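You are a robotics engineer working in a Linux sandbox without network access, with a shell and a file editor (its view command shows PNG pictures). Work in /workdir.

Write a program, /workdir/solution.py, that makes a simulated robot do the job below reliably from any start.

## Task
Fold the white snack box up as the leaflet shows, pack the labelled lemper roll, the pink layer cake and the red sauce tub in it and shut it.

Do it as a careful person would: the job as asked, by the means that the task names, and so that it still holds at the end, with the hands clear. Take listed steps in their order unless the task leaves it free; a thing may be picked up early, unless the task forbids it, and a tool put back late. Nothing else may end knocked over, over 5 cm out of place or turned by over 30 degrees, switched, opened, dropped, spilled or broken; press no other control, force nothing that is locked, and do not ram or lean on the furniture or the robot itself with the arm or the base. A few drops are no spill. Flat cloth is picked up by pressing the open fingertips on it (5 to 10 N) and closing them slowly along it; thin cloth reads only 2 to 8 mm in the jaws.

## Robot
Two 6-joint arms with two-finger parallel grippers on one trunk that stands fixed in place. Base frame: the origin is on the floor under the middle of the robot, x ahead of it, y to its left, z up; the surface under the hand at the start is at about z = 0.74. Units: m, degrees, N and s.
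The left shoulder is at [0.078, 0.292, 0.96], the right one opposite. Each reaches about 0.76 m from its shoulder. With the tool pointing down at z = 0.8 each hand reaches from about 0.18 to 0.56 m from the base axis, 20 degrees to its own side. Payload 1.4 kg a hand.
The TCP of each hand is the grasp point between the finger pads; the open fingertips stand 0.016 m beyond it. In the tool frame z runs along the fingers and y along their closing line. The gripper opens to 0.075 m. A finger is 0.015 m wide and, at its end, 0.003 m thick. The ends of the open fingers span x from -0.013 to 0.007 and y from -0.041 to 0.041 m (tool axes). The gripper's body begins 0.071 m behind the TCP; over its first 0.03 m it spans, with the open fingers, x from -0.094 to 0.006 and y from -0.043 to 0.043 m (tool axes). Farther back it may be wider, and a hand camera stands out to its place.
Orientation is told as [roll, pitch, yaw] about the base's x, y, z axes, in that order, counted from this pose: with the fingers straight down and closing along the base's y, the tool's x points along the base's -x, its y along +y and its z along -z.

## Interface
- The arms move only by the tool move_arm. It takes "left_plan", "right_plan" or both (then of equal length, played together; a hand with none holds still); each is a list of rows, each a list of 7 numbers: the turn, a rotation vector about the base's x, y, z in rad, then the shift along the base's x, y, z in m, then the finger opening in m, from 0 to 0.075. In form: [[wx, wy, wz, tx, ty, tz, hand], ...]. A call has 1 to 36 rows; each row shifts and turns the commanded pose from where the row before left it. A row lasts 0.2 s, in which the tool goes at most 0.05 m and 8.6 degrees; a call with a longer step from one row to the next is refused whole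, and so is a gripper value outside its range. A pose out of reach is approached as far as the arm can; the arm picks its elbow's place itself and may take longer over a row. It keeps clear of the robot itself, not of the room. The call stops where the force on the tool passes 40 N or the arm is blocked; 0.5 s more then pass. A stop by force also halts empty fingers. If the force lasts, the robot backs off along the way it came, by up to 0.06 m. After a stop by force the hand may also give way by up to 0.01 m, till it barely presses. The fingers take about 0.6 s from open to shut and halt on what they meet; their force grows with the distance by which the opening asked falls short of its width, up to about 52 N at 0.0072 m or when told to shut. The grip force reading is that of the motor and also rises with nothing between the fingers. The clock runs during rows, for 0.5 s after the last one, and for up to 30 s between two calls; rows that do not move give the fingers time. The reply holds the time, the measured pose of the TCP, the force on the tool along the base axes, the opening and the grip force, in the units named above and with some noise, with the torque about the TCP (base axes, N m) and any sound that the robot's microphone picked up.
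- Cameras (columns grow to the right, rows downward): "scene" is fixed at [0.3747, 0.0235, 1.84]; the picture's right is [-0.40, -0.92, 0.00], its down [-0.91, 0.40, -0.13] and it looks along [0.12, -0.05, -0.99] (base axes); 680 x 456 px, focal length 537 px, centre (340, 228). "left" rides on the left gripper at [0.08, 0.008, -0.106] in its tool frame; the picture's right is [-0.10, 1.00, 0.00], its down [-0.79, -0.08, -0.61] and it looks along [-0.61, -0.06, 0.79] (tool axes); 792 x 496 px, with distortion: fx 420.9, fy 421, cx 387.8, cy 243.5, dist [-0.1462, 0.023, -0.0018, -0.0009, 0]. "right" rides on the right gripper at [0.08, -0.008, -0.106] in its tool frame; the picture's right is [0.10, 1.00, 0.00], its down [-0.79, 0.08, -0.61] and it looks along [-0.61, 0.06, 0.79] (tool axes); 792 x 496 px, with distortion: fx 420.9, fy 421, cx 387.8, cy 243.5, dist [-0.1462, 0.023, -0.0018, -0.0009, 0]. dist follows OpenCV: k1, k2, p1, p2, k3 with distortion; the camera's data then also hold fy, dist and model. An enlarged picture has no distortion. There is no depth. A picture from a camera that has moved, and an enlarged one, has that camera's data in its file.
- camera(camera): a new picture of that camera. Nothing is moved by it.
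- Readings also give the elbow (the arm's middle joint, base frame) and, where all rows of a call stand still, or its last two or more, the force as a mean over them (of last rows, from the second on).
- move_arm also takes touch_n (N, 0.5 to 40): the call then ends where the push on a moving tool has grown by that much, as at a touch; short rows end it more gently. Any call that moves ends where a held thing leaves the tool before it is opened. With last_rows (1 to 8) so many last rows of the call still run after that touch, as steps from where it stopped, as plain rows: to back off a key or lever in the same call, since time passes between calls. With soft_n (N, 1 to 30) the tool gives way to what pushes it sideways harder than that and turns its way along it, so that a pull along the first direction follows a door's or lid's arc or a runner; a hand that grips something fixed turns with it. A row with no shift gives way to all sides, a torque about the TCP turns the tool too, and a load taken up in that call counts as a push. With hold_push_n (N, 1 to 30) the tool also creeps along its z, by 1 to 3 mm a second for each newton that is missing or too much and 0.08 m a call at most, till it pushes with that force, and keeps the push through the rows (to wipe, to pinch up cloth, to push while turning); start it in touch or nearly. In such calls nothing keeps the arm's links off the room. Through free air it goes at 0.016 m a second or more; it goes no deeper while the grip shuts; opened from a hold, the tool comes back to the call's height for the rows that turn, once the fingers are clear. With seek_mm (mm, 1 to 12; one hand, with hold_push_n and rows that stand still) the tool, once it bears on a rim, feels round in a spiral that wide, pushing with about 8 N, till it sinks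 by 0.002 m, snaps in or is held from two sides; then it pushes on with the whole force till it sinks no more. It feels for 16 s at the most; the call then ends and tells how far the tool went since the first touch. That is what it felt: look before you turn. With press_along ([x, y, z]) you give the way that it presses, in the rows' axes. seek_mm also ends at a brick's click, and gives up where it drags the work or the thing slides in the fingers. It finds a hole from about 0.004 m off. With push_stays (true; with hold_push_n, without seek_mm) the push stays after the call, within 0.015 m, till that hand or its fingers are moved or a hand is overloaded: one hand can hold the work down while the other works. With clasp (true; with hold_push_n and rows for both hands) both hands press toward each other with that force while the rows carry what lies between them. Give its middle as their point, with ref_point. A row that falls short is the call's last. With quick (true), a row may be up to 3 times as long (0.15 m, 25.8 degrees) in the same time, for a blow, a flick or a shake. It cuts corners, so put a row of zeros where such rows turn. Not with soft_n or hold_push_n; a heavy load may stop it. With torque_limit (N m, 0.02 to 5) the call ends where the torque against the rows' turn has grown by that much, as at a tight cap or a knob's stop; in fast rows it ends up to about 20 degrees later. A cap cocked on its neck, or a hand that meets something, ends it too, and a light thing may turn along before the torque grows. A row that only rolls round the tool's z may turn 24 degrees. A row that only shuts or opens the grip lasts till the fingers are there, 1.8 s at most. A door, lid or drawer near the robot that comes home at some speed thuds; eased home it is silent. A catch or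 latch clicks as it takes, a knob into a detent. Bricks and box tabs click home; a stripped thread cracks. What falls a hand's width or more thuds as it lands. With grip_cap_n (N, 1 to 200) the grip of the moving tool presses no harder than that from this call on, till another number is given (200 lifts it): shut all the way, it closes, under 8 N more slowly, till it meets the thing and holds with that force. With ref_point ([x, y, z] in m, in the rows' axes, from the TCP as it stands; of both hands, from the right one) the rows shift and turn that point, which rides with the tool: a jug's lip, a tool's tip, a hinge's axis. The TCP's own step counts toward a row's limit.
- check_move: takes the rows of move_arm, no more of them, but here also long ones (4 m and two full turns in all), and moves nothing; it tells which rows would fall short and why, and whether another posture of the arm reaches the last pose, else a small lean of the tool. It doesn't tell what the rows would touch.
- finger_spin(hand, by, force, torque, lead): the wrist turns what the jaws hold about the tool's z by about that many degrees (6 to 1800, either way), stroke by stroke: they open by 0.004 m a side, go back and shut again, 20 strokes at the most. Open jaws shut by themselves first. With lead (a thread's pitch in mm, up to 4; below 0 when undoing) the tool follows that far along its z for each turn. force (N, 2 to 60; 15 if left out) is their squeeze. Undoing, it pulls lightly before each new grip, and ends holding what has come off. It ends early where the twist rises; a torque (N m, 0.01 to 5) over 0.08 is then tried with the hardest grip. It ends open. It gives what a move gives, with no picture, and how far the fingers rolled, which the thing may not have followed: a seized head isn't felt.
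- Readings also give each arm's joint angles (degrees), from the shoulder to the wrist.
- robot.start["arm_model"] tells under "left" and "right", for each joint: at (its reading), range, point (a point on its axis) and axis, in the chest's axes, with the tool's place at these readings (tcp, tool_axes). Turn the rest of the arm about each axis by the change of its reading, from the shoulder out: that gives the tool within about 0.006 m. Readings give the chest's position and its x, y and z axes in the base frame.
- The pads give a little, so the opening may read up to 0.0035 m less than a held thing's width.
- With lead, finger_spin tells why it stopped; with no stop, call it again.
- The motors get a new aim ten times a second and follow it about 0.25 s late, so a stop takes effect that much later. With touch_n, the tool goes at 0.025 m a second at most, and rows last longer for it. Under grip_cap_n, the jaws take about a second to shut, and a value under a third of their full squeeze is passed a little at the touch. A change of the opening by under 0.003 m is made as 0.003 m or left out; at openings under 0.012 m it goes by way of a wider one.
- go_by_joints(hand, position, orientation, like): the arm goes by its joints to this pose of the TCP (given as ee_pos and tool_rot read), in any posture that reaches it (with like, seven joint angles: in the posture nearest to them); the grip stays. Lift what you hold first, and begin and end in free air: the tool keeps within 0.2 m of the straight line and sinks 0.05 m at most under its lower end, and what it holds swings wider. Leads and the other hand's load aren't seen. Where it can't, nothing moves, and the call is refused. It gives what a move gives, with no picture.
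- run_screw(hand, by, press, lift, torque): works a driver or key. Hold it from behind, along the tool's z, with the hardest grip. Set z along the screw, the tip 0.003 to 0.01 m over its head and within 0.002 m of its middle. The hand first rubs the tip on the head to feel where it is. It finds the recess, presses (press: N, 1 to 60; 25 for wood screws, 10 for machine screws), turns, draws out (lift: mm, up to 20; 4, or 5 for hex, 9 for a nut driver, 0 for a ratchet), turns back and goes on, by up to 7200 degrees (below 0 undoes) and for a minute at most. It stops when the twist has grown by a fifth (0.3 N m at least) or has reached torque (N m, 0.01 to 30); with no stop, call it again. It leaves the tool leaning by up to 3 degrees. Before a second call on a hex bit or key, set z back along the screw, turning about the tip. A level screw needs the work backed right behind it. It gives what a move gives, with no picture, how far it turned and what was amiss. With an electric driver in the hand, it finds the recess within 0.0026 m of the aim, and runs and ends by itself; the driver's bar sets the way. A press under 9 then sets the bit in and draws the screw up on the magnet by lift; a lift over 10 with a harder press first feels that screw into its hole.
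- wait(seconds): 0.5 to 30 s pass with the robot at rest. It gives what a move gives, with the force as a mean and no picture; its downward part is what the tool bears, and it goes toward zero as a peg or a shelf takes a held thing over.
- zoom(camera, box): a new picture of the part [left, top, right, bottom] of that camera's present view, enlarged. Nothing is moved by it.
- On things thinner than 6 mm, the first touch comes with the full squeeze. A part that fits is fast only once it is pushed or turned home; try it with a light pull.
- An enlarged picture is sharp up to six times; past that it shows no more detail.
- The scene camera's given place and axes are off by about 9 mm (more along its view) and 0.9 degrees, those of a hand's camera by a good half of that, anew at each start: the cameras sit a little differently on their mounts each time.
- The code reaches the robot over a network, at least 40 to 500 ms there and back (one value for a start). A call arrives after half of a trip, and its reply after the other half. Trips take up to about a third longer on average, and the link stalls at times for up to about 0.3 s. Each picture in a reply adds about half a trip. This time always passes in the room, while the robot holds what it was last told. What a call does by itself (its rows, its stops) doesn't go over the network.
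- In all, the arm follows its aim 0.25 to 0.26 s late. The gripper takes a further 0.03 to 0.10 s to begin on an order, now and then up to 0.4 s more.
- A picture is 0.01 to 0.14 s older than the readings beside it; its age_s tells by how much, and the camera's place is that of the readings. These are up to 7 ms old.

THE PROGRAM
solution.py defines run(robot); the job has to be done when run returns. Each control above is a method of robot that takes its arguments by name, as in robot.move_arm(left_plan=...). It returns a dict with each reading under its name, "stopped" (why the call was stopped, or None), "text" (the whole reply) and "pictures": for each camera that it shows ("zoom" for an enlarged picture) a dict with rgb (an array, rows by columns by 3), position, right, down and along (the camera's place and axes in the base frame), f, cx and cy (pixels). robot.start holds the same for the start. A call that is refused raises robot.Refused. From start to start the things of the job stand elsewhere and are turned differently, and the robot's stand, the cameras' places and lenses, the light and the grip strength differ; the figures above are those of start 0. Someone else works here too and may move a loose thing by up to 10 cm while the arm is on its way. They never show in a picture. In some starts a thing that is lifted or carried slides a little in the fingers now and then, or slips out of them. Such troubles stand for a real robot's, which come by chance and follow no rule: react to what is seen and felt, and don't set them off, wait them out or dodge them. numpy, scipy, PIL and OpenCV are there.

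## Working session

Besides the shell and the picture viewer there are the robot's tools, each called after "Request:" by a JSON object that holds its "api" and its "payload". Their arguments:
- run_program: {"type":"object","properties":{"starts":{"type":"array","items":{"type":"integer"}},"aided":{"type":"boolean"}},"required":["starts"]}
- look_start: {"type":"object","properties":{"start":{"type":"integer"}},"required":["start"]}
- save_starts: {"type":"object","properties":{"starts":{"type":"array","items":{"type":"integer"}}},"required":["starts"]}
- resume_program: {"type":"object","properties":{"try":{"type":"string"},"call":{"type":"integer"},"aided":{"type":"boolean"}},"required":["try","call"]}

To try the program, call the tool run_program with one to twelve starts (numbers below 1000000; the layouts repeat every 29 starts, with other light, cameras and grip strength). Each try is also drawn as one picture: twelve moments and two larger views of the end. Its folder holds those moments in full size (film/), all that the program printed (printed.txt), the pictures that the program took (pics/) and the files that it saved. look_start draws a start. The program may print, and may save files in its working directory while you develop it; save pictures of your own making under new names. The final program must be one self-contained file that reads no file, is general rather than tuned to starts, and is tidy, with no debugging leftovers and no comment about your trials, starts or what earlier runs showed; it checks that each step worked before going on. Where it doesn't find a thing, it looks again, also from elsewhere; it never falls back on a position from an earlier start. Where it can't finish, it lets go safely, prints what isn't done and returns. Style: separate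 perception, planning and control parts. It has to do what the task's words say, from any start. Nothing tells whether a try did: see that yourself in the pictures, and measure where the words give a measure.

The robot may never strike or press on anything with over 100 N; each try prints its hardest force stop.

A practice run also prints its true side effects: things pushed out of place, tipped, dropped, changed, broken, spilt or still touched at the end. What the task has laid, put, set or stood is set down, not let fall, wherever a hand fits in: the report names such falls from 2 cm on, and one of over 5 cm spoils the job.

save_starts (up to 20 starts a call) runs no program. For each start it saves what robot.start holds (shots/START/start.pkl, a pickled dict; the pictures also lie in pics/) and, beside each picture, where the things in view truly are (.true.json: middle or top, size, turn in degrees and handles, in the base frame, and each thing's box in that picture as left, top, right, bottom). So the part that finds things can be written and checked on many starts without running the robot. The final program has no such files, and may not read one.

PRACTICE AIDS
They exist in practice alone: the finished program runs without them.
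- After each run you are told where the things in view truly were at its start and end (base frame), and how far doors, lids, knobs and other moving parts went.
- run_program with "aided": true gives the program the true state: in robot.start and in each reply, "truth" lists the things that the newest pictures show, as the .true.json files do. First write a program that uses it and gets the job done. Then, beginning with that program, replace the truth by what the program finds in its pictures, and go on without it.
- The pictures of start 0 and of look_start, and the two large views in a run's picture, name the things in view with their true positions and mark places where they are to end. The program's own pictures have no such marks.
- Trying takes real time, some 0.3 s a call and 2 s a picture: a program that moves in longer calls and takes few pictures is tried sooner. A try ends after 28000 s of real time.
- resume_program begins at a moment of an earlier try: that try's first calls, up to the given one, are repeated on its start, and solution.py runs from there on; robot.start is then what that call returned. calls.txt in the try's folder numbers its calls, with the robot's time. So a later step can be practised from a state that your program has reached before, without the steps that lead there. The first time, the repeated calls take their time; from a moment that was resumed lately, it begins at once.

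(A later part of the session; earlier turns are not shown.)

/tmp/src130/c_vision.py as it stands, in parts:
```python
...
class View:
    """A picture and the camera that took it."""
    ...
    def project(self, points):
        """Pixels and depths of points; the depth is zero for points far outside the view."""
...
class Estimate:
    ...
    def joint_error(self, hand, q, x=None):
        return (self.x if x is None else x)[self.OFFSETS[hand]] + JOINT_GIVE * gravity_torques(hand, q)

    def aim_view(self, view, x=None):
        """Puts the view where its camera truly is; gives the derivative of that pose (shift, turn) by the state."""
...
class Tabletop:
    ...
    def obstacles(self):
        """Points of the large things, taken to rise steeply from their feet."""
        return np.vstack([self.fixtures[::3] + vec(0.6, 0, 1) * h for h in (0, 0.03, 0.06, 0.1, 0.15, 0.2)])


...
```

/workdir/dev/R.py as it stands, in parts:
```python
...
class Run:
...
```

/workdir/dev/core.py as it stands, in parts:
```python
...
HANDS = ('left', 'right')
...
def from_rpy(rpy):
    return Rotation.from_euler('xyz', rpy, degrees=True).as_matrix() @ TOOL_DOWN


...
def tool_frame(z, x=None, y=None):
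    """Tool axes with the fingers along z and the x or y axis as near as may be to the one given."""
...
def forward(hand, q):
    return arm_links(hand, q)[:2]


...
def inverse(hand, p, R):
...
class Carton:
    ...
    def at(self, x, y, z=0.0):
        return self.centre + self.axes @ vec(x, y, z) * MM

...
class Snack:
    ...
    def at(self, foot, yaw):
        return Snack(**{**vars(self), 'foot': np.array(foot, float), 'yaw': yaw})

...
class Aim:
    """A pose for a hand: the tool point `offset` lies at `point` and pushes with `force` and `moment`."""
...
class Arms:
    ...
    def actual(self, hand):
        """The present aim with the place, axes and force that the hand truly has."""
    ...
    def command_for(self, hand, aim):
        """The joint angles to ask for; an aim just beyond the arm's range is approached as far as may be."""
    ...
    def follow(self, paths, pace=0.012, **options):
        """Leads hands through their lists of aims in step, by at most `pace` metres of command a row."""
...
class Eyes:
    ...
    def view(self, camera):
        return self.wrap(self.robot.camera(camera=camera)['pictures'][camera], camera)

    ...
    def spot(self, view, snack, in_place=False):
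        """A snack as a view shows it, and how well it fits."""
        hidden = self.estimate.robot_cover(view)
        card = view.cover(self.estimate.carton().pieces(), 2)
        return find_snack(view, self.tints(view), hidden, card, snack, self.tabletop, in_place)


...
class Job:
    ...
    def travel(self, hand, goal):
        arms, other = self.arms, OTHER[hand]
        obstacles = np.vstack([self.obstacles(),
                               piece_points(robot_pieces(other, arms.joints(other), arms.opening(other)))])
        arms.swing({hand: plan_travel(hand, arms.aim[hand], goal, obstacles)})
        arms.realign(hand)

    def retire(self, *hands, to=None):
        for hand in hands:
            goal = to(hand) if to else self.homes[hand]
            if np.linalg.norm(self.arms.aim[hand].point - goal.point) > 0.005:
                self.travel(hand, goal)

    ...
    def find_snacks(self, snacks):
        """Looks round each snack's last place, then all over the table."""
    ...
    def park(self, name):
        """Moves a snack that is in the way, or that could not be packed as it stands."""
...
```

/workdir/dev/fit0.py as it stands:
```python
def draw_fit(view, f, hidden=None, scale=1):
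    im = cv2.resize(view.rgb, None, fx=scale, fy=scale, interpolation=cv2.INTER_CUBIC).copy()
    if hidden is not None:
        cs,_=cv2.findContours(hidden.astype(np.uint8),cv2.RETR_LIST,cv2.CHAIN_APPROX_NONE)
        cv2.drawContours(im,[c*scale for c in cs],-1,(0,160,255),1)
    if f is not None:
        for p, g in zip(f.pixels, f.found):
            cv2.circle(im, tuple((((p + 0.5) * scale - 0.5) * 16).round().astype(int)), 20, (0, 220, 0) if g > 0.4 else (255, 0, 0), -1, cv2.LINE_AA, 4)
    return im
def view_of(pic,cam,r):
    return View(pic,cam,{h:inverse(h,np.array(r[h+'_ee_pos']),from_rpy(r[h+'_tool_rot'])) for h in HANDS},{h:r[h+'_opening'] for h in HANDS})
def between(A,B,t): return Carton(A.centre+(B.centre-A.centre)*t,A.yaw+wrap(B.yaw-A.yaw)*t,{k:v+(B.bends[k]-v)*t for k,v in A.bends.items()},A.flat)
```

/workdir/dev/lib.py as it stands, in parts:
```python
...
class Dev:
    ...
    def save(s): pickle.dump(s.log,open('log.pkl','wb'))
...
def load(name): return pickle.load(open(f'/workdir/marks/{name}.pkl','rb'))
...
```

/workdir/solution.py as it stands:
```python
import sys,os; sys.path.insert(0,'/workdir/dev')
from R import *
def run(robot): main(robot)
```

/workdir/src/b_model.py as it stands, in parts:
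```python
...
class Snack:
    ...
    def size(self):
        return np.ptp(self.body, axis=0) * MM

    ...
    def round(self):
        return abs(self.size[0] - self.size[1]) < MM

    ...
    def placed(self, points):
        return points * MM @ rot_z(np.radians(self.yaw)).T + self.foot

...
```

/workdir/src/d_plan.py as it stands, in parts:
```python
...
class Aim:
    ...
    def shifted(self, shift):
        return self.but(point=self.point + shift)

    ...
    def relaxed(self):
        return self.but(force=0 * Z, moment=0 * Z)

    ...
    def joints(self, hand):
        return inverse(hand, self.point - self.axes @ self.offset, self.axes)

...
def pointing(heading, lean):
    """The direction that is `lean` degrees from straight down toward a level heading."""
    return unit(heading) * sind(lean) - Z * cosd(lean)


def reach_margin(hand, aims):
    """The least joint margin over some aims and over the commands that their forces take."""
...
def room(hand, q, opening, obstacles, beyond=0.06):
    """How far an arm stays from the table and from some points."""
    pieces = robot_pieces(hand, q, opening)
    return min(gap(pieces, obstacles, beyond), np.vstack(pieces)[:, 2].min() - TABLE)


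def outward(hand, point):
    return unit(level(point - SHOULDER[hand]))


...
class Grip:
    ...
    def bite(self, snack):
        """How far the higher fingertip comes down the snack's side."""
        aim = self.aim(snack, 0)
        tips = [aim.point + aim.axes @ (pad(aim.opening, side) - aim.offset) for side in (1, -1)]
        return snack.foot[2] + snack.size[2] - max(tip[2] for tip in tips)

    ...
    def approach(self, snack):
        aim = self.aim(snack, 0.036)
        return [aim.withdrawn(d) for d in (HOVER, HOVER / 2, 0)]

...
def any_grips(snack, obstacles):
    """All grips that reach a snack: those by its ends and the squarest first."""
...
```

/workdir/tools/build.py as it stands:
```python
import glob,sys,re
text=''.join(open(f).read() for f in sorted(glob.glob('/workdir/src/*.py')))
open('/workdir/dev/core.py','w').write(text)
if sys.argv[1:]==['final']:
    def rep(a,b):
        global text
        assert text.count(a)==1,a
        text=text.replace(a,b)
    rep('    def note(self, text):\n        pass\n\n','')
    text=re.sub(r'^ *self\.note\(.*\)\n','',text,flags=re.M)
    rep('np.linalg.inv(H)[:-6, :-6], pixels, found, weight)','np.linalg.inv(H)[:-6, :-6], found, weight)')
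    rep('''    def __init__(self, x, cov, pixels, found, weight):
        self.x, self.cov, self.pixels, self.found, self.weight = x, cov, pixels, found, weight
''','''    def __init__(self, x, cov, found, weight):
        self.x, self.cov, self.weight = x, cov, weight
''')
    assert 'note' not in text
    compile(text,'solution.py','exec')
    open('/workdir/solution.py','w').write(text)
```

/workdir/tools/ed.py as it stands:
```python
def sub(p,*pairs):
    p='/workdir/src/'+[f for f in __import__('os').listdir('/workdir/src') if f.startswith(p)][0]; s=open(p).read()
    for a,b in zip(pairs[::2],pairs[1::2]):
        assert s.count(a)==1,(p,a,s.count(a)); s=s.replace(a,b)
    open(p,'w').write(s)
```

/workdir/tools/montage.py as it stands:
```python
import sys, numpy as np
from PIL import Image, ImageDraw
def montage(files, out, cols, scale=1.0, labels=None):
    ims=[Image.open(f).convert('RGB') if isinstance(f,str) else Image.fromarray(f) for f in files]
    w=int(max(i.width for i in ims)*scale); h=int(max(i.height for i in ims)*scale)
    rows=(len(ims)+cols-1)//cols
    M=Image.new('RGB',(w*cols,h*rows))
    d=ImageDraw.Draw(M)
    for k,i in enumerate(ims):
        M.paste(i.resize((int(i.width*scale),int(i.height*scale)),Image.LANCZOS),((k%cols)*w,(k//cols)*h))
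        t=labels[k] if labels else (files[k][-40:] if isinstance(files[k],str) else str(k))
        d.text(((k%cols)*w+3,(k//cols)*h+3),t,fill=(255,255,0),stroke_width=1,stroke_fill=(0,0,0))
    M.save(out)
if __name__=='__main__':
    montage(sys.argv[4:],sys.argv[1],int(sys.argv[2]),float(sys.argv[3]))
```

```bash
cd /workdir; cat > /tmp/far.py <<'E'
import sys,pickle,json; sys.path.insert(0,'/workdir/dev')
from H import *
m=pickle.load(open('/workdir/runs/142_start343/0.pkl','rb')); J=m['J']; A=J.arms; E=J.estimate
s=J.loose['layer cake']; print(s.foot*1e3,s.yaw, m['things']['pink layer cake'])
J.loose['lemper roll']=J.loose['lemper roll'].at((0.556,0.338,0.74),0)
obs=J.obstacles(but='layer cake')
for g in list(islice(any_grips(s,obs),14)):
    a=g.approach(s)[-1]; q=a.joints(g.hand); c=A.command_for(g.hand,a); 
    p,R=forward(g.hand,c+E.joint_error(g.hand,c))
    print(g.hand,g.heading,g.lean,g.tilt,round(g.short*1e3,1),'q',np.degrees(q),'cmd',np.degrees(c),'fall',(p+R@a.offset-a.point)*1e3, 'bite',round(g.bite(s)*1e3,1))
print(np.degrees(E.joint_error('left',q)))
E
python3 /tmp/far.py; grep -n "def joint_error" -A12 src/c_vision.py; grep -n "def aim_view" -A25 src/c_vision.py
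```

```text
[690.1  13.6 740. ] 131.55 {'name': 'pink layer cake', 'centre': [0.685, 0.034, 0.751], 'size': [0.032, 0.06, 0.022], 'yaw': -47.0, 'tilt': 0, 'foot_top_z': [0.74, 0.762]}
left 102 49 0 8.0 q [22.2 81.1 33.7 17.  79.3 -9.5] cmd [ 20.   81.8  32.   21.   78.5 -15.2] fall [ 0.1 -0.   0.1] bite 11.1
right 165 49 0 15.0 q [26.4 81.9 32.4 16.7 89.9 -0.1] cmd [27.7 80.3 33.8 13.7 88.2  0.2] fall [-0.1 -0.1 -0.1] bite 11.1
left 102 49 0 13.6 q [22.  78.2 39.8 13.9 79.2 -9.6] cmd [ 19.8  78.9  38.1  17.9  78.4 -15.3] fall [ 0.1 -0.   0.1] bite 11.1
right 180 49 0 25.5 q [ 23.1  79.5  37.1  16.   76.2 -12.3] cmd [ 24.4  77.9  38.5  13.   74.4 -12.1] fall [-0.1 -0.  -0.1] bite 11.1
right 165 49 0 25.5 q [26.4 76.5 43.5 11.  89.9 -0.1] cmd [27.7 74.9 45.   8.  88.2  0.2] fall [-0.1 -0.1 -0.1] bite 11.1
right 150 49 0 25.5 q [ 29.7  79.4  37.2  15.8 103.6  12.2] cmd [ 31.   77.8  38.7  12.9 101.9  12.4] fall [-0.1 -0.1 -0.1] bite 11.1
[ 2.2 -0.7  1.7 -4.   0.7  5.7]
231:    def joint_error(self, hand, q, x=None):
232-        return (self.x if x is None else x)[self.OFFSETS[hand]] + JOINT_GIVE * gravity_torques(hand, q)
233-
234-    def aim_view(self, view, x=None):
235-        """Puts the view where its camera truly is; gives the derivative of that pose (shift, turn) by the state."""
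236-        x = self.x if x is None else x
237-        mount = x[self.MOUNT[view.camera]]
238-        G = np.zeros((6, self.SIZE))
239-        if view.camera == 'scene':
240-            view.place, view.axes = view.given[0] + mount[:3], exp_rot(mount[3:]) @ view.given[1]
241-            G[:, self.MOUNT['scene']] = np.eye(6)
242-            return G
243-        hand, q = view.camera, view.joints[view.camera]
234:    def aim_view(self, view, x=None):
235-        """Puts the view where its camera truly is; gives the derivative of that pose (shift, turn) by the state."""
236-        x = self.x if x is None else x
237-        mount = x[self.MOUNT[view.camera]]
238-        G = np.zeros((6, self.SIZE))
239-        if view.camera == 'scene':
240-            view.place, view.axes = view.given[0] + mount[:3], exp_rot(mount[3:]) @ view.given[1]
241-            G[:, self.MOUNT['scene']] = np.eye(6)
242-            return G
243-        hand, q = view.camera, view.joints[view.camera]
244-        p0, R0 = forward(hand, q)
245-        p, R, joints, axes = arm_links(hand, q + self.joint_error(hand, q, x))
246-        view.place = p + R @ ((view.given[0] - p0) @ R0 + mount[:3])
247-        view.axes = R @ exp_rot(mount[3:]) @ R0.T @ view.given[1]
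248-        G[:, self.MOUNT[hand]] = np.kron(np.eye(2), R)
249-        G[:, self.OFFSETS[hand]] = np.vstack([np.cross(axes, view.place - joints).T, axes.T])
250-        return G
251-
252-    def robot_cover(self, view):
253-        """The pixels that the arms may hide."""
254-        self.aim_view(view)
255-        mask = np.zeros(view.rgb.shape[:2], bool)
256-        for hand in HANDS:
257-            q = view.joints[hand] + self.joint_error(hand, view.joints[hand])
258-            p, R = forward(hand, q)
259-            pieces = robot_pieces(hand, q, view.openings[hand])
```

```bash
cd /workdir; grep -n "^def \|^class \|    def " src/c_vision.py; sed -n '/^def tint_masks/,$p' src/c_vision.py
```

```text
6:class View:
9:    def __init__(self, picture, camera, joints, openings):
22:    def project(self, points):
34:    def rays(self, pixels):
40:    def on_level(self, pixels, z):
44:    def inside(self, pixels, border=3):
47:    def cover(self, pieces, grow=0):
62:def edge_samples(spacing=4.0):
83:def behind_card(frames, origin, points, sign):
101:def carton_edges(view, carton, hidden):
129:def edge_candidates(shade, pixels, across, reach):
150:def finger_edges(opening):
160:def gravity_torques(hand, q):
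168:def pixel_pull(view, points, pixels, across):
173:def settle_on_edges(J, offset, strength, weight, sigmas, information, deviation):
190:class Estimate:
196:    def __init__(self):
203:    def carton(self, x=None):
208:    def reset(self, i, value, spread):
213:    def expect_place(self, centre, yaw, shift, twist):
217:    def doubt_place(self, shift, twist):
220:    def expect_bend(self, crease, degrees, spread):
223:    def doubt_bends(self, creases, spread):
228:    def mount_spread(self, hand):
231:    def joint_error(self, hand, q, x=None):
234:    def aim_view(self, view, x=None):
252:    def robot_cover(self, view):
266:    def learn_mount(self, view):
289:    def fit_carton(self, view, hidden, start, search):
316:    def scan_bend(self, view, hidden, crease, angles):
334:    def scan_outline(self, view, tints, hidden, crease, angles):
339:    def accept(self, fit):
343:def edge_strength(height, dark):
347:class Fit:
350:    def __init__(self, x, cov, pixels, found, weight):
359:def table_map(view, image):
365:def round_kernel(radius):
369:def find_carton(view, hidden, guess, twists, tabletop):
399:def card_colour(view, hidden, carton):
405:def tint_masks(view, white):
413:class Tabletop:
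416:    def __init__(self):
420:    def add(self, view, tints, hidden):
426:    def conclude(self, carton):
441:    def cells(points):
445:    def inset(self, points):
449:    def overrun(self, carton, clearance=0.012):
456:    def obstacles(self):
461:def fit_snack(view, gains, snack):
464:    def outlines_at(pose):
467:    def gain(pose):
500:def snack_seeds(view, own, snack, tabletop):
512:def find_snack(view, tints, hidden, card, snack, tabletop, in_place):
def tint_masks(view, white):
    """Sorts the pixels by their red and blue against their green, with the card's colour as white."""
    rgb = (cv2.GaussianBlur(view.rgb.astype(np.float32), (0, 0), 0.8) + 4) / white
    ratios = np.log(rgb[..., ::2] / rgb[..., 1:2])
    nearest = np.argmin([np.min([((ratios - tint) ** 2).sum(2) for tint in shades], 0) for shades in TINTS.values()], 0)
    return {name: nearest == i for i, name in enumerate(TINTS)}


class Tabletop:
    """The table as far as it has been seen: its extent, its bare places and the large things on it."""

    def __init__(self):
        self.bare = self.covered = self.extent = np.zeros(MAP_POINTS.shape[:2], bool)
        self.fixtures = np.zeros((0, 3))

    def add(self, view, tints, hidden):
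        near = np.linalg.norm(MAP_POINTS - view.place, axis=2) < (9 if view.camera == 'scene' else 0.55)
        wood = cv2.morphologyEx(tints['wood'].astype(np.uint8), cv2.MORPH_OPEN, round_kernel(2)) > 0
        self.bare = self.bare | (table_map(view, wood & ~hidden) > 0.5) & near
        self.covered = self.covered | (table_map(view, ~wood & ~hidden) > 0.5) & near

    def conclude(self, carton):
        blank = np.zeros(self.bare.shape, np.uint8)
        blank[self.cells(carton_points(carton))] = 1
        blank = cv2.dilate(blank, round_kernel(5))
        solid = cv2.morphologyEx(self.bare.astype(np.uint8), cv2.MORPH_OPEN, round_kernel(4)) > 0
        labels = cv2.connectedComponents((cv2.dilate(solid.astype(np.uint8), round_kernel(8)) | blank))[1]
        table = (labels == labels[self.cells(carton.centre)]) & solid
        extent = cv2.fillConvexPoly(0 * blank, cv2.convexHull(cv2.findNonZero(table.astype(np.uint8))), 1)
        things = self.covered & ~self.bare & (blank == 0)
        large = cv2.morphologyEx(things.astype(np.uint8), cv2.MORPH_OPEN, round_kernel(9))
        large &= cv2.erode(extent, round_kernel(4)) & (MAP_POINTS[..., 0] > 0.27)
        self.extent = cv2.distanceTransform(extent, cv2.DIST_L2, 5) * MAP_CELL
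        self.fixtures = MAP_POINTS[::2, ::2][large[::2, ::2] > 0]

    @staticmethod
    def cells(points):
        cells = ((points[..., :2] - MAP_CORNER) / MAP_CELL).round().astype(int)
        return tuple(np.moveaxis(np.clip(cells, 0, np.array(MAP_POINTS.shape[:2]) - 1), -1, 0))

    def inset(self, points):
        """How far points lie inside the table's edge."""
        return self.extent[self.cells(points)]

    def overrun(self, carton, clearance=0.012):
        """How far the carton would have to come nearer to keep clear of what stands behind it."""
        points = carton_points(carton)[::3]
        behind = self.fixtures[self.fixtures[:, 0] > 0.55]
        beside = abs(points[:, None, 1] - behind[:, 1]) < clearance
        return np.max((points[:, None, 0] + clearance - behind[:, 0])[beside], initial=0.0)

    def obstacles(self):
        """Points of the large things, taken to rise steeply from their feet."""
        return np.vstack([self.fixtures[::3] + vec(0.6, 0, 1) * h for h in (0, 0.03, 0.06, 0.1, 0.15, 0.2)])


def fit_snack(view, gains, snack):
    """Shifts and turns a snack till its face and its body cover the most gain; gives it and its mean gain.
    It may leave the table a little along the line of sight, for the camera's height is not known exactly."""
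    def outlines_at(pose):
        return [view.project(snack.at(pose[:3], pose[3]).placed(part))[0] for part in (snack.body, snack.face)]

    def gain(pose):
        outlines = outlines_at(pose)
        corner = np.maximum(outlines[0].min(0).astype(int), 0)
        end = np.maximum(outlines[0].max(0).astype(int) + 2, 0)
        window = np.s_[corner[1]:end[1], corner[0]:end[0]]
        parts = np.zeros(gains[0][window].shape, np.uint8)
        if not parts.size:
            return -1.0
        for i, outline in enumerate(outlines):
            hull = cv2.convexHull(((outline - corner) * 16).round().astype(np.int32))
            cv2.fillConvexPoly(parts, hull, i + 1, shift=4)
        covered = sum(g[window][parts == i + 1].sum() for i, g in enumerate(gains))
        return covered / area - ((pose[2] - TABLE) / 0.018) ** 2

    steps = [vec(*way, 0) for way in (X, Y, unit(snack.foot - view.place))] + [vec(0, 0, 0, 1500)] * (not snack.round)
    moves = [sign * step for step in steps for sign in (1, -1)]
    starts = [vec(*snack.foot, yaw) for yaw in ([0] if snack.round else range(0, 180, 45))]
    area = np.mean([cv2.contourArea(cv2.convexHull(outlines_at(pose)[0].astype(np.float32))) for pose in starts]) + 1
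    results = []
    for pose in starts:
        best = gain(pose)
        for step in (0.012, 0.006, 0.003, 0.0015, 0.0007):
            for _ in range(8):
                score, trial = max(((gain(pose + move * step), pose + move * step) for move in moves),
                                   key=lambda pair: pair[0])
                if score <= best:
                    break
                best, pose = score, trial
        results.append((best, *pose))
    score, x, y, _, yaw = max(results)
    return snack.at((x, y, TABLE), yaw), score


def snack_seeds(view, own, snack, tabletop):
    """The places of the largest patches of a snack's colour that are not too large for it."""
    count, labels, _, centres = cv2.connectedComponentsWithStats(cv2.dilate(own.astype(np.uint8), round_kernel(4)))
    seeds = []
    for i in range(1, count):
        foot = view.on_level(centres[i], TABLE + snack.size[2] / 2)[0] - Z * snack.size[2] / 2
        area = (own & (labels == i)).sum() * (np.linalg.norm(foot - view.place) / view.focal[0]) ** 2
        if tabletop.inset(foot) > 0 and 0.04 < area / snack.size[:2].prod() < 2.5:
            seeds.append((area, *foot))
    return [foot for _, *foot in sorted(seeds)[-4:]]


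def find_snack(view, tints, hidden, card, snack, tabletop, in_place):
    """The snack where a view shows it, and how well it fits; `card` masks the carton, whose white is no label.
    Looked for only `in_place` and from above, it may have its colour washed out by a highlight."""
    own, pale = tints[snack.colour] & ~hidden, tints['pale'] & ~card | tints['lilac']
    if snack.face_colour == 'pale':
        faint = own | tints['red'] | tints['pale'] & card
        gains = [1.0 * own + 0.1 * pale - tints['wood'], 1.0 * pale + 0.5 * faint - 0.5 * tints['wood']]
    else:
        layers = own | tints['green'] | tints['red']
        shine = in_place * np.interp(unit(view.place - snack.foot)[2], (0.6, 0.9), (0.35, 1.2))
        gains = [1.1 * layers - 0.1 - 0.25 * tints['wood'], 1.5 * own + shine * pale - 0.5]
        own = layers | pale & (shine > 0.5) if in_place else own
    gains, best = [g * ~hidden for g in gains], (None, 0.0)
    for foot in [snack.foot] if in_place else snack_seeds(view, own, snack, tabletop):
        found, score = fit_snack(view, gains, snack.at(foot, 0))
        inside = view.cover([found.placed(found.body)])
        if own[inside].sum() > inside.sum() * (0.06 if snack.colour == 'green' else 0.22) and score > best[1]:
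            best = (found, score)
    return best
```

```bash
cd /workdir; sed -n 1,60p src/c_vision.py; cat >> /tmp/far.py <<'E'
def load_pic(f):
    p=json.load(open(f.replace('.png','.json'))); p['rgb']=np.array(Image.open(f).convert('RGB')); return p
st=m['start']; p0=np.array(st['left_ee_pos']); R0=from_rpy(st['left_tool_rot']); pic=st['pictures']['left']
C0=np.column_stack([pic['right'],pic['down'],pic['along']]); Rc=R0.T@C0; pc=(np.array(pic['position'])-p0)@R0
ims=[]
for n,op in ((60,.075),(62,.075),(67,.0528)):
    P=load_pic('/workdir/runs/142_start343/pics/%03d_left.png'%n); C=np.column_stack([P['right'],P['down'],P['along']]); R=C@Rc.T; U,_,V=np.linalg.svd(R); R=U@V; p=np.array(P['position'])-R@pc
    q=inverse('left',p,R); v=View(P,'left',{'left':q,'right':J.homes['right'].joints('right')},{'left':op,'right':.075}); E.aim_view(v)
    seen,score=J.eyes.spot(v,s,in_place=True)
    pt,Rt=forward('left',q+E.joint_error('left',q))
    print(n,'q',np.degrees(q),'cam',v.place*1e3,'tip',(pt+Rt@TIP)*1e3,'seen',seen and (seen.foot*1e3,seen.yaw),round(score,2))
    im=P['rgb'].copy()
    if seen:
        for a in v.project(seen.placed(seen.body))[0]: cv2.circle(im,tuple(a.round().astype(int)),2,(255,255,0),-1)
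    for sd in (1,-1):
        a=v.project((pt+Rt@pad(op,sd))[None])[0][0]; cv2.circle(im,tuple(a.round().astype(int)),2,(0,255,255),-1)
    ims.append(cv2.resize(im[40:300,200:600],None,fx=2,fy=2))
Image.fromarray(np.vstack(ims)).save('/workdir/view/a.png')
E
python3 /tmp/far.py | tail -3
```

```text
# ----------------------------------------------------------------------------
# Perception
# ----------------------------------------------------------------------------
class View:
    """A picture and the camera that took it."""

    def __init__(self, picture, camera, joints, openings):
        self.camera, self.joints, self.openings = camera, dict(joints), dict(openings)
        self.rgb = np.asarray(picture['rgb'])
        self.place = np.array(picture['position'], float)
        u, _, vt = np.linalg.svd(np.column_stack([picture['right'], picture['down'], picture['along']]))
        self.axes = u @ vt
        self.given = (self.place, self.axes)
        self.focal = vec(picture['f'], picture.get('fy', picture['f']))
        self.centre = vec(picture['cx'], picture['cy']) - 0.5
        self.lens = np.array(picture.get('dist', np.zeros(5)), float)
        self.size = vec(*self.rgb.shape[1::-1])
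        self.shade = cv2.GaussianBlur(self.rgb[..., 1:].mean(2).astype(np.float32), (0, 0), 0.6)

    def project(self, points):
        """Pixels and depths of points; the depth is zero for points far outside the view."""
        c = (np.asarray(points) - self.place) @ self.axes
        x, y = np.moveaxis(c[..., :2] / np.maximum(c[..., 2:], 1e-3), -1, 0)
        r2 = x * x + y * y
        k1, k2, p1, p2, _ = self.lens
        scale = 1 + k1 * np.minimum(r2, 2.5) + k2 * np.minimum(r2, 2.5) ** 2
        bent = np.stack([x * scale + 2 * p1 * x * y + p2 * (r2 + 2 * x * x),
                         y * scale + p1 * (r2 + 2 * y * y) + 2 * p2 * x * y], -1)
        bent = np.where((r2 < 2.5)[..., None], bent, np.stack([x, y], -1) * scale[..., None])
        return bent * self.focal + self.centre, np.where(r2 < 2.5, c[..., 2], 0.0)

    def rays(self, pixels):
        matrix = np.array([[self.focal[0], 0, self.centre[0]], [0, self.focal[1], self.centre[1]], [0, 0, 1]])
        flat = cv2.undistortPointsIter(np.asarray(pixels, float).reshape(-1, 1, 2), matrix, self.lens, None, None,
                                       (cv2.TERM_CRITERIA_COUNT, 20, 0))[:, 0]
        return np.column_stack([flat, np.ones(len(flat))]) @ self.axes.T

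    def on_level(self, pixels, z):
        d = self.rays(pixels)
        return self.place + d * ((z - self.place[2]) / np.minimum(d[:, 2:], -1e-6))

    def inside(self, pixels, border=3):
        return ((pixels >= border) & (pixels < self.size - 1 - border)).all(-1)

    def cover(self, pieces, grow=0):
        """Mask of the pixels that convex pieces hide."""
        mask = np.zeros(self.rgb.shape[:2], np.uint8)
        for corners in pieces:
            pairs = (corners[:, None] + (corners - corners[:, None]) * np.linspace(0, 0.5, 4)[:, None, None, None])
            points = pairs.reshape(-1, 3)
            points = points[(points - self.place) @ self.axes[:, 2] > 0.02]
            if len(points) > 2:
                pixels = np.clip(self.project(points)[0], -4000, 4000).round().astype(np.int32)
                cv2.fillConvexPoly(mask, cv2.convexHull(pixels), 1)
        if grow:
            mask = cv2.dilate(mask, cv2.getStructuringElement(cv2.MORPH_ELLIPSE, (2 * grow + 1, 2 * grow + 1)))
        return mask > 0

60 q [ 18.6  60.1  65.   10.1  77.9 -16.1] cam [545.8 131.9 814.6] tip [649.   46.2 797.1] seen (array([685.8,  12.4, 740. ]), np.float64(130.5)) 0.71
62 q [ 19.4  67.6  55.5  11.9  77.6 -16.1] cam [561.3 117.7 792.2] tip [663.1  30.2 775.2] seen (array([688.8,  11.4, 740. ]), np.float64(132.89999999999998)) 0.65
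67 q [ 20.   80.8  34.1  19.8  78.6 -15.1] cam [584.1 101.2 768.4] tip [687.   14.9 751.5] seen (array([696. ,  12.4, 740. ]), np.float64(130.5)) 0.41
```

View /workdir/view/a.png

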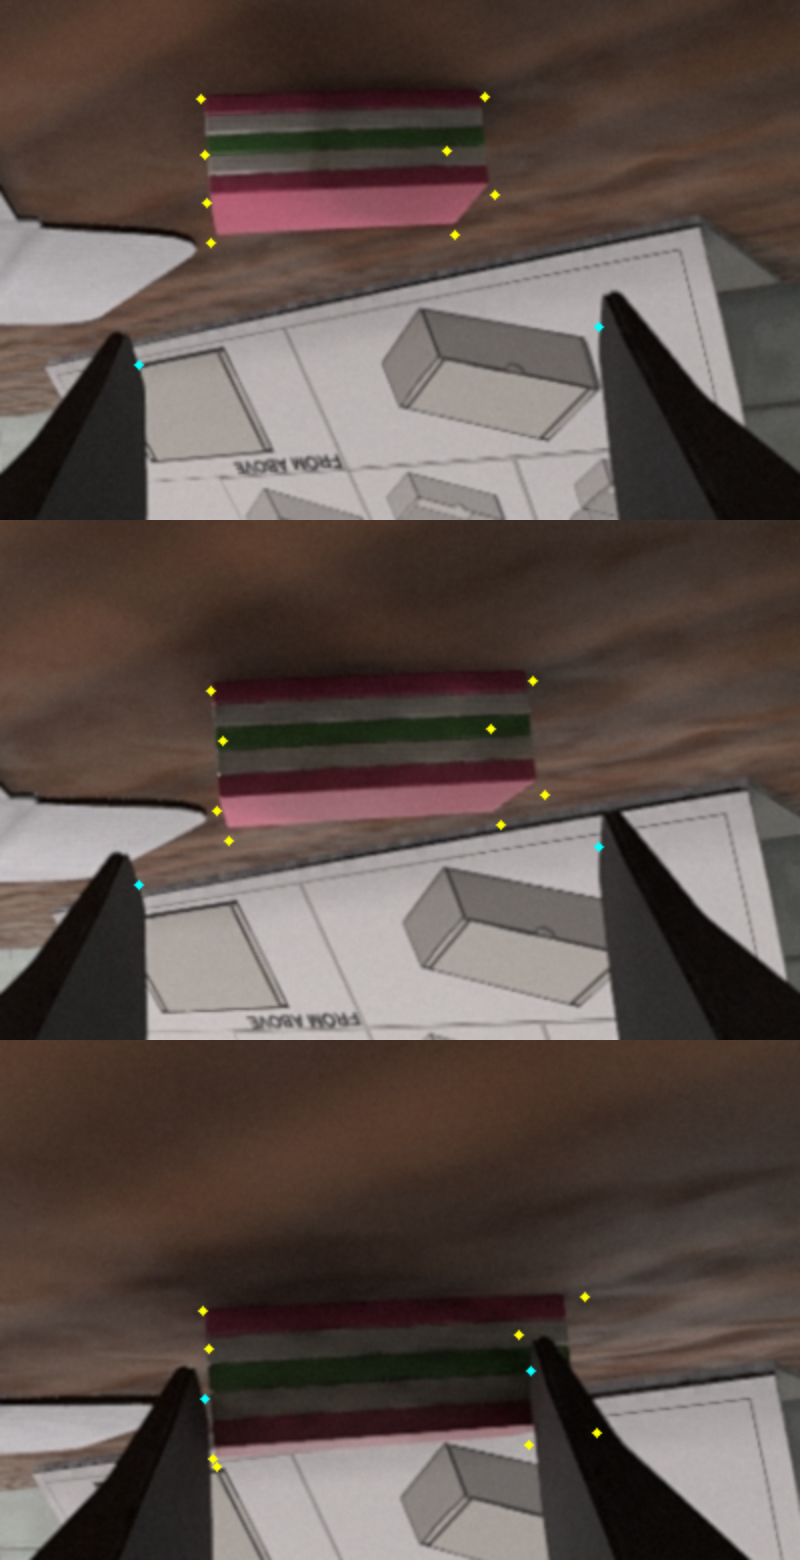

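```bash
cd /workdir; cat >> /tmp/far.py <<'E'
print('PnP')
# corners picked in the enlarged crops: (px,py) in the stacked picture
picks={60:[((204,98),(-16,30,0)),((481,92),(-16,-30,0)),((487,182),(-16,-30,22)),((211,193),(-16,30,22)),((217,234),(16,30,22)),((455,222),(16,-30,22))],
62:[((213,689-520),(-16,30,0)),((527,672-520),(-16,-30,0)),((535,777-520),(-16,-30,22)),((221,793-520),(-16,30,22)),((228,827-520),(16,30,22)),((496,811-520),(16,-30,22))],
67:[((205,1315-1040),(-16,30,0)),((564,1296-1040),(-16,-30,0)),((214,1447-1040),(-16,30,22))]}
from scipy.optimize import least_squares
for n,op in ((60,.075),(62,.075),(67,.0528)):
    P=load_pic('/workdir/runs/142_start343/pics/%03d_left.png'%n); C=np.column_stack([P['right'],P['down'],P['along']]); R=C@Rc.T; U,_,V=np.linalg.svd(R); R=U@V; p=np.array(P['position'])-R@pc
    q=inverse('left',p,R); v=View(P,'left',{'left':q,'right':J.homes['right'].joints('right')},{'left':op,'right':.075}); E.aim_view(v)
    px=np.array([a for a,b in picks[n]])/2+(200,40)-0.25; B=np.array([b for a,b in picks[n]],float)*(-1,-1,1)
    f=lambda x:np.r_[(v.project(s.at(x[:3]/1e3,x[3]).placed(B))[0]-px).ravel(),(x[3]-132)*.2]
    r=least_squares(f,[690,13,740,131]); print(n,r.x,r.fun)
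E
python3 /tmp/far.py | tail -3
```

```text
60 [686.   11.7 734.5 -34.1] [ 10.3  23.1  -8.4  12.2  -7.   10.6   9.4  18.1 -13.7 -21.7  10.3 -31.8 -33.2]
62 [685.6  12.4 735.6 -31.5] [ 12.7  18.7  -9.   10.3  -8.    8.4  11.8  15.1 -18.6 -15.7  12.4 -26.6 -32.7]
67 [675.5  22.6 738.  -25.4] [  1.4   5.8  -2.   -8.1   1.    3.1 -31.5]
```

```bash
cd /workdir; sed -i 's/\*(-1,-1,1)/*(1,1,1)/; s/(x\[3\]-132)\*.2/wrap(x[3]-132,180)*.2/' /tmp/far.py; python3 - <<'E'
import re
s=open('/tmp/far.py').read()
s=s.replace("    r=least_squares(f,[690,13,740,131]); print(n,r.x,r.fun)","""    res=[]
    for fl in ((1,1,1),(1,-1,1),(-1,1,1),(-1,-1,1)):
        B2=B*fl; f=lambda x:np.r_[(v.project(s.at(x[:3]/1e3,x[3]).placed(B2))[0]-px).ravel(),(x[3]-132)*.2]
        r=least_squares(f,[690,13,740,131]); res.append((r.cost,r.x,r.fun))
    print(n,*min(res,key=lambda r:r[0])[1:])""")
open('/tmp/far.py','w').write(s)
E
python3 /tmp/far.py | tail -3
```

```text
60 [691.7   7.9 735.7 132.7] [ 0.7 -1.3 -1.5 -1.3  0.4  0.9 -0.1  0.5  0.6  0.3 -0.   1.1  0.1]
62 [693.3   7.5 736.1 133.4] [ 0.4 -3.4 -1.5 -0.8  0.2  1.5 -0.3  2.   1.8  0.2 -0.5  0.5  0.3]
67 [703.4   5.4 737.9 134.1] [ 0.3 -0.6 -0.5 -0.5  0.1  1.1  0.4]
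```

```bash
cd /workdir; python3 - <<'E'
import sys; sys.path.insert(0,'tools')
from ed import sub
sub('b',"'pink', 'pink', 2.0, 0.0015)","'pink', 'pink', 2.0, 0.003)")
E
python3 tools/build.py; cat > /tmp/far2.py <<'E'
import sys,pickle,json; sys.path.insert(0,'/workdir/dev')
from H import *
m=pickle.load(open('/workdir/runs/142_start343/0.pkl','rb')); J=m['J']; A=J.arms; E=J.estimate
s=J.loose['layer cake']
for parked in (0,1):
  if parked: J.loose['lemper roll']=J.loose['lemper roll'].at((0.556,0.338,0.74),0)
  obs=J.obstacles(but='layer cake')
  for lean,hand,roll in product((45,52,58,64),HANDS,(1,-1)):
    out=outward(hand,s.foot); axes=tool_frame(pointing(out,lean),x=roll*np.cross(Z,out))
    depth=((s.placed(s.body)-s.foot)@out).max()
    on=Aim(s.foot+(depth+0.005)*out+s.size[2]*Z,axes,0.0,force=-2*Z)
    aims=[on.relaxed().shifted(0.04*Z),on,on.shifted(-0.06*out)]
    r=reach_margin(hand,aims)
    if r>0: print(parked,lean,hand,roll,round(depth*1e3),round(r,1),[round(room(hand,a.joints(hand),0,obs)*1e3) for a in aims],np.degrees(on.joints(hand)))
E
python3 /tmp/far2.py
```

```text
0 52 left 1 27 15.2 [60, 20, 20] [ 28.7  83.1  37.2   7.7  93.3 -87.4]
0 52 left -1 27 15.2 [60, 20, 20] [20.2 83.1 37.2  7.7 86.7 87.4]
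0 58 left 1 27 26.7 [60, 18, 20] [ 28.7  80.2  48.7  -6.8  93.6 -87.7]
0 58 left -1 27 26.7 [60, 20, 20] [20.2 80.2 48.7 -6.8 86.4 87.7]
0 58 right 1 33 9.3 [60, 19, 18] [22.3 88.4 31.3  2.3 86.5 87.8]
0 58 right -1 33 9.3 [59, 20, 19] [ 30.6  88.4  31.3   2.3  93.5 -87.8]
0 64 left 1 27 29.9 [41, 12, 15] [ 28.8  80.1  55.  -19.   93.9 -88.1]
0 64 left -1 27 29.9 [55, 15, 15] [ 20.1  80.1  55.  -19.   86.1  88.1]
0 64 right 1 33 19.9 [41, 11, 11] [ 22.2  86.1  41.9 -11.9  86.2  88.1]
0 64 right -1 33 19.9 [53, 15, 11] [ 30.7  86.1  41.9 -11.9  93.8 -88.1]
1 52 left 1 27 15.2 [60, 20, 20] [ 28.7  83.1  37.2   7.7  93.3 -87.4]
1 52 left -1 27 15.2 [60, 20, 20] [20.2 83.1 37.2  7.7 86.7 87.4]
1 58 left 1 27 26.7 [60, 18, 20] [ 28.7  80.2  48.7  -6.8  93.6 -87.7]
1 58 left -1 27 26.7 [60, 20, 20] [20.2 80.2 48.7 -6.8 86.4 87.7]
1 58 right 1 33 9.3 [60, 19, 18] [22.3 88.4 31.3  2.3 86.5 87.8]
1 58 right -1 33 9.3 [60, 20, 19] [ 30.6  88.4  31.3   2.3  93.5 -87.8]
1 64 left 1 27 29.9 [41, 12, 15] [ 28.8  80.1  55.  -19.   93.9 -88.1]
1 64 left -1 27 29.9 [55, 15, 15] [ 20.1  80.1  55.  -19.   86.1  88.1]
1 64 right 1 33 19.9 [41, 11, 11] [ 22.2  86.1  41.9 -11.9  86.2  88.1]
1 64 right -1 33 19.9 [53, 15, 11] [ 30.7  86.1  41.9 -11.9  93.8 -88.1]
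```

```bash
cd /workdir; cat > solution.py <<'E'
import sys,os; sys.path.insert(0,'/workdir/dev')
from R import *
def run(robot):
  with open('log.txt','w',buffering=1) as f, contextlib.redirect_stdout(f):
    R=Run(robot,'142_start343/0'); J=R.J; A=J.arms
    J.park('lemper roll')
    s=J.loose['layer cake']; hand='left'; lean=52
    def T(t):
        c=R.spy.things['pink layer cake']; a=A.actual(hand); print(t,'cake',np.array(c['centre'])*1e3,c['yaw'],c['tilt'],c['size'],'tip',a.point*1e3,'F',a.force,'lag',A.lag(hand)*1e3)
    def plan(s):
        out=outward(hand,s.foot); axes=tool_frame(pointing(out,lean),x=-np.cross(Z,out))
        depth=((s.placed(s.body)-s.foot)@out).max()
        return Aim(s.foot+(depth+0.0)*out+s.size[2]*Z,axes,0.0,force=-2*Z),out
    on,out=plan(s)
    J.travel(hand,on.relaxed().shifted(0.04*Z-0.03*out).but(opening=0.0))
    seen,score=J.eyes.spot(J.eyes.view(hand),s,in_place=True); print('seen',score,seen and (seen.foot*1e3,seen.yaw))
    if score>0.3: s=seen
    on,out=plan(s)
    A.follow({hand:[on.relaxed().shifted(0.025*Z),on.relaxed()]}); J.eyes.view(hand); T('over')
    A.follow({hand:[on]}); J.eyes.view(hand); T('pressed')
    for d in (0.015,0.03,0.045,0.06):
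        A.follow({hand:[on.shifted(-d*out).but(force=-2*Z-1.2*out)]},pace=0.008); J.eyes.view(hand); T('d %.0f'%(d*1e3))
    a=A.aim[hand].relaxed(); A.follow({hand:[a,a.shifted(0.04*Z)]}); J.eyes.view(hand); T('off')
    J.retire(hand); J.find_snacks([s]); T('end')
E
```

```text
(no output)
```

Request:
{"api": "resume_program", "payload": {"try": "142_start343", "call": 22, "aided": true}}

```text
start 343: the program ran to its end; ended at 73 s after 42 calls; force stops 0; side effects: none; picture: runs/143_start343/film.png
truly, at the start (base frame, m): white snack box middle [0.46, -0.228, 0.741], turned -72.0 degrees; labelled lemper roll middle [0.509, 0.155, 0.757], turned 0.0 degrees; white snack box inside top [0.464, -0.226, 0.743], turned -72.0 degrees; pink layer cake middle [0.685, 0.034, 0.751], turned -47.0 degrees; red sauce tub middle [0.491, -0.54, 0.753], turned 104.0 degrees; white snack box right front ear middle [0.41, -0.373, 0.741], turned to -0.0 degrees (shut 90.0, open 0.0); white snack box front wall middle [0.371, -0.257, 0.741], turned to 0.0 degrees (shut 90.0, open 0.0); white snack box right outer wall middle [0.501, -0.352, 0.741], turned to 0.0 degrees (shut 90.0, open 0.0); white snack box right wall top middle [0.512, -0.386, 0.741], turned to 0.0 degrees (shut 90.0, open 0.0); white snack box right inner wall middle [0.523, -0.42, 0.741], turned to 0.0 degrees (shut 90.0, open 0.0); white snack box left front ear middle [0.334, -0.14, 0.741], turned to -0.0 degrees (shut 90.0, open 0.0); white snack box right back ear middle [0.586, -0.316, 0.741], turned to 0.0 degrees (shut 90.0, open 0.0); white snack box back wall middle [0.55, -0.199, 0.741], turned to -0.0 degrees (shut 90.0, open 0.0); white snack box left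 outer wall middle [0.42, -0.103, 0.741], turned to 0.0 degrees (shut 90.0, open 0.0); white snack box left wall top middle [0.409, -0.069, 0.741], turned to 0.0 degrees (shut 90.0, open 0.0); white snack box left back ear middle [0.511, -0.083, 0.741], turned to 0.0 degrees (shut 90.0, open 0.0)
truly, at the end (base frame, m): white snack box middle [0.46, -0.228, 0.741], turned -72.0 degrees; white snack box inside top [0.464, -0.226, 0.743], turned -72.0 degrees; pink layer cake middle [0.648, 0.047, 0.751], turned -49.0 degrees; red sauce tub middle [0.491, -0.54, 0.753], turned 104.0 degrees; white snack box right front ear middle [0.41, -0.373, 0.741], turned to -0.0 degrees (shut 90.0, open 0.0); white snack box front wall middle [0.371, -0.257, 0.741], turned to 0.0 degrees (shut 90.0, open 0.0); white snack box right outer wall middle [0.501, -0.352, 0.741], turned to 0.0 degrees (shut 90.0, open 0.0); white snack box right wall top middle [0.512, -0.386, 0.741], turned to 0.0 degrees (shut 90.0, open 0.0); white snack box right inner wall middle [0.523, -0.42, 0.741], turned to 0.0 degrees (shut 90.0, open 0.0); white snack box left front ear middle [0.334, -0.14, 0.741], turned to -0.0 degrees (shut 90.0, open 0.0); white snack box left outer wall middle [0.42, -0.103, 0.741], turned to 0.0 degrees (shut 90.0, open 0.0); white snack box right back ear middle [0.586, -0.316, 0.741], turned to 0.0 degrees (shut 90.0, open 0.0); white snack box back wall middle [0.55, -0.199, 0.741], turned to -0.0 degrees (shut 90.0, open 0.0); white snack box left wall top middle [0.409, -0.069, 0.741], turned to 0.0 degrees (shut 90.0, open 0.0); white snack box left inner wall middle [0.398, -0.035, 0.741], turned to 0.0 degrees (shut 90.0, open 0.0); white snack box left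 back ear middle [0.511, -0.083, 0.741], turned to 0.0 degrees (shut 90.0, open 0.0)
truly, parts that move: white snack box right front ear turns from 90 (shut) to 0 (open) degrees: -0 at the start, -0 to -0 on the way, -0 at the end; white snack box front wall turns from 90 (shut) to 0 (open) degrees: 0 at the start, 0 to 0 on the way, 0 at the end; white snack box right outer wall turns from 90 (shut) to 0 (open) degrees: 0 at the start, 0 to 0 on the way, 0 at the end; white snack box right wall top turns from 90 (shut) to 0 (open) degrees: 0 at the start, 0 to 0 on the way, 0 at the end; white snack box right inner wall turns from 90 (shut) to 0 (open) degrees: 0 at the start, 0 to 0 on the way, 0 at the end; white snack box left front ear turns from 90 (shut) to 0 (open) degrees: -0 at the start, -0 to -0 on the way, -0 at the end; white snack box right back ear turns from 90 (shut) to 0 (open) degrees: 0 at the start, 0 to 0 on the way, 0 at the end; white snack box back wall turns from 90 (shut) to 0 (open) degrees: -0 at the start, -0 to -0 on the way, -0 at the end
```

```bash
cd /workdir; cat runs/143_start343/log.txt; python3 tools/montage.py view/a.png 3 0.55 $(ls runs/143_start343/pics/*left.png | tail -8) $(ls runs/143_start343/pics/*zoom.png | tail -1)
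```

```text
[1s 0.83 w187][2s 0.84 w421]#25 snacks [0.77] roll at [509 155] err(9,-16,0) z0 tilt0 cake at [685  34] err(5,-20,-1) z0 tilt0  tub at [ 491 -540] err(-8,-14,0) z0 tilt0 open [74.9, 74.9]
#27 seen 0.72 open [74.9, 74.9]
#29 seen 0.69 roll at [509 155] err(7,-16,2) z0 tilt0 open [74.9, 74.9]
  NOTE 32 stopped in row 9 (left hand): the held thing left the tool; the commanded pose is now the measured one
#33 gripped roll at [509 156] err(7,-17,-2) z0 tilt0 open [54.7, 74.9]
#34 has force 1.9 share 0.37 open [54.7, 74.9]
#36 has force 1.6 share 0.40 roll at [558 352] err(-42,-213,-4) z14 tilt0 open [54.7, 74.9]
#38 set down roll at [558 352] err(-42,-213,-4) z0 tilt0 open [54.7, 74.9]
#46 snacks [0.64] roll at [558 352] err(-2,-15,-7) z0 tilt0 open [74.9, 74.9]
seen 0.8025961446881572 (array([688.8,  10.1, 740. ]), np.float64(131.7))
over cake [685.  34. 751.] -47.0 0 [0.032, 0.06, 0.022] tip [713.4  -0.8 763.5] F [ 1.1 -0.7 -0.5] lag [0.4 0.2 1.5]
pressed cake [685.  34. 751.] -47.0 0 [0.032, 0.06, 0.022] tip [711.4   0.2 759.4] F [ 0.7 -0.5 -2.2] lag [-1.5  1.3 -2.6]
d 15 cake [681.  35. 750.] -48.0 0 [0.032, 0.06, 0.022] tip [701.4   4.4 761. ] F [-3.5  2.1 -0.4] lag [ 2.1 -0.8 -1. ]
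d 30 cake [669.  39. 750.] -48.0 0 [0.032, 0.06, 0.022] tip [685.3  10.9 760.5] F [-1.9  1.1 -1.4] lag [-0.4 -0.6 -1.5]
d 45 cake [659.  43. 750.] -49.0 0 [0.032, 0.06, 0.022] tip [672.6  16.3 761.7] F [-2.1  1.4 -1.2] lag [ 0.5 -1.5 -0.3]
d 60 cake [648.  47. 750.] -49.0 0 [0.032, 0.06, 0.022] tip [659.2  21.3 761.1] F [-3.3  2.2 -0.3] lag [ 0.7 -2.8 -0.9]
off cake [648.  47. 751.] -49.0 0 [0.032, 0.06, 0.022] tip [657.4  23.1 797.8] F [-1.2  1.   1.2] lag [-1.  -1.  -4.2]
#64 snacks [0.87] cake at [648  47] err(6,-20,-0) z0 tilt0 open [74.9, 74.9]
end cake [648.  47. 751.] -49.0 0 [0.032, 0.06, 0.022] tip [269.7 400.2 930. ] F [-0.1  0.  -0. ] lag [-0.3  0.2 -0. ]
```

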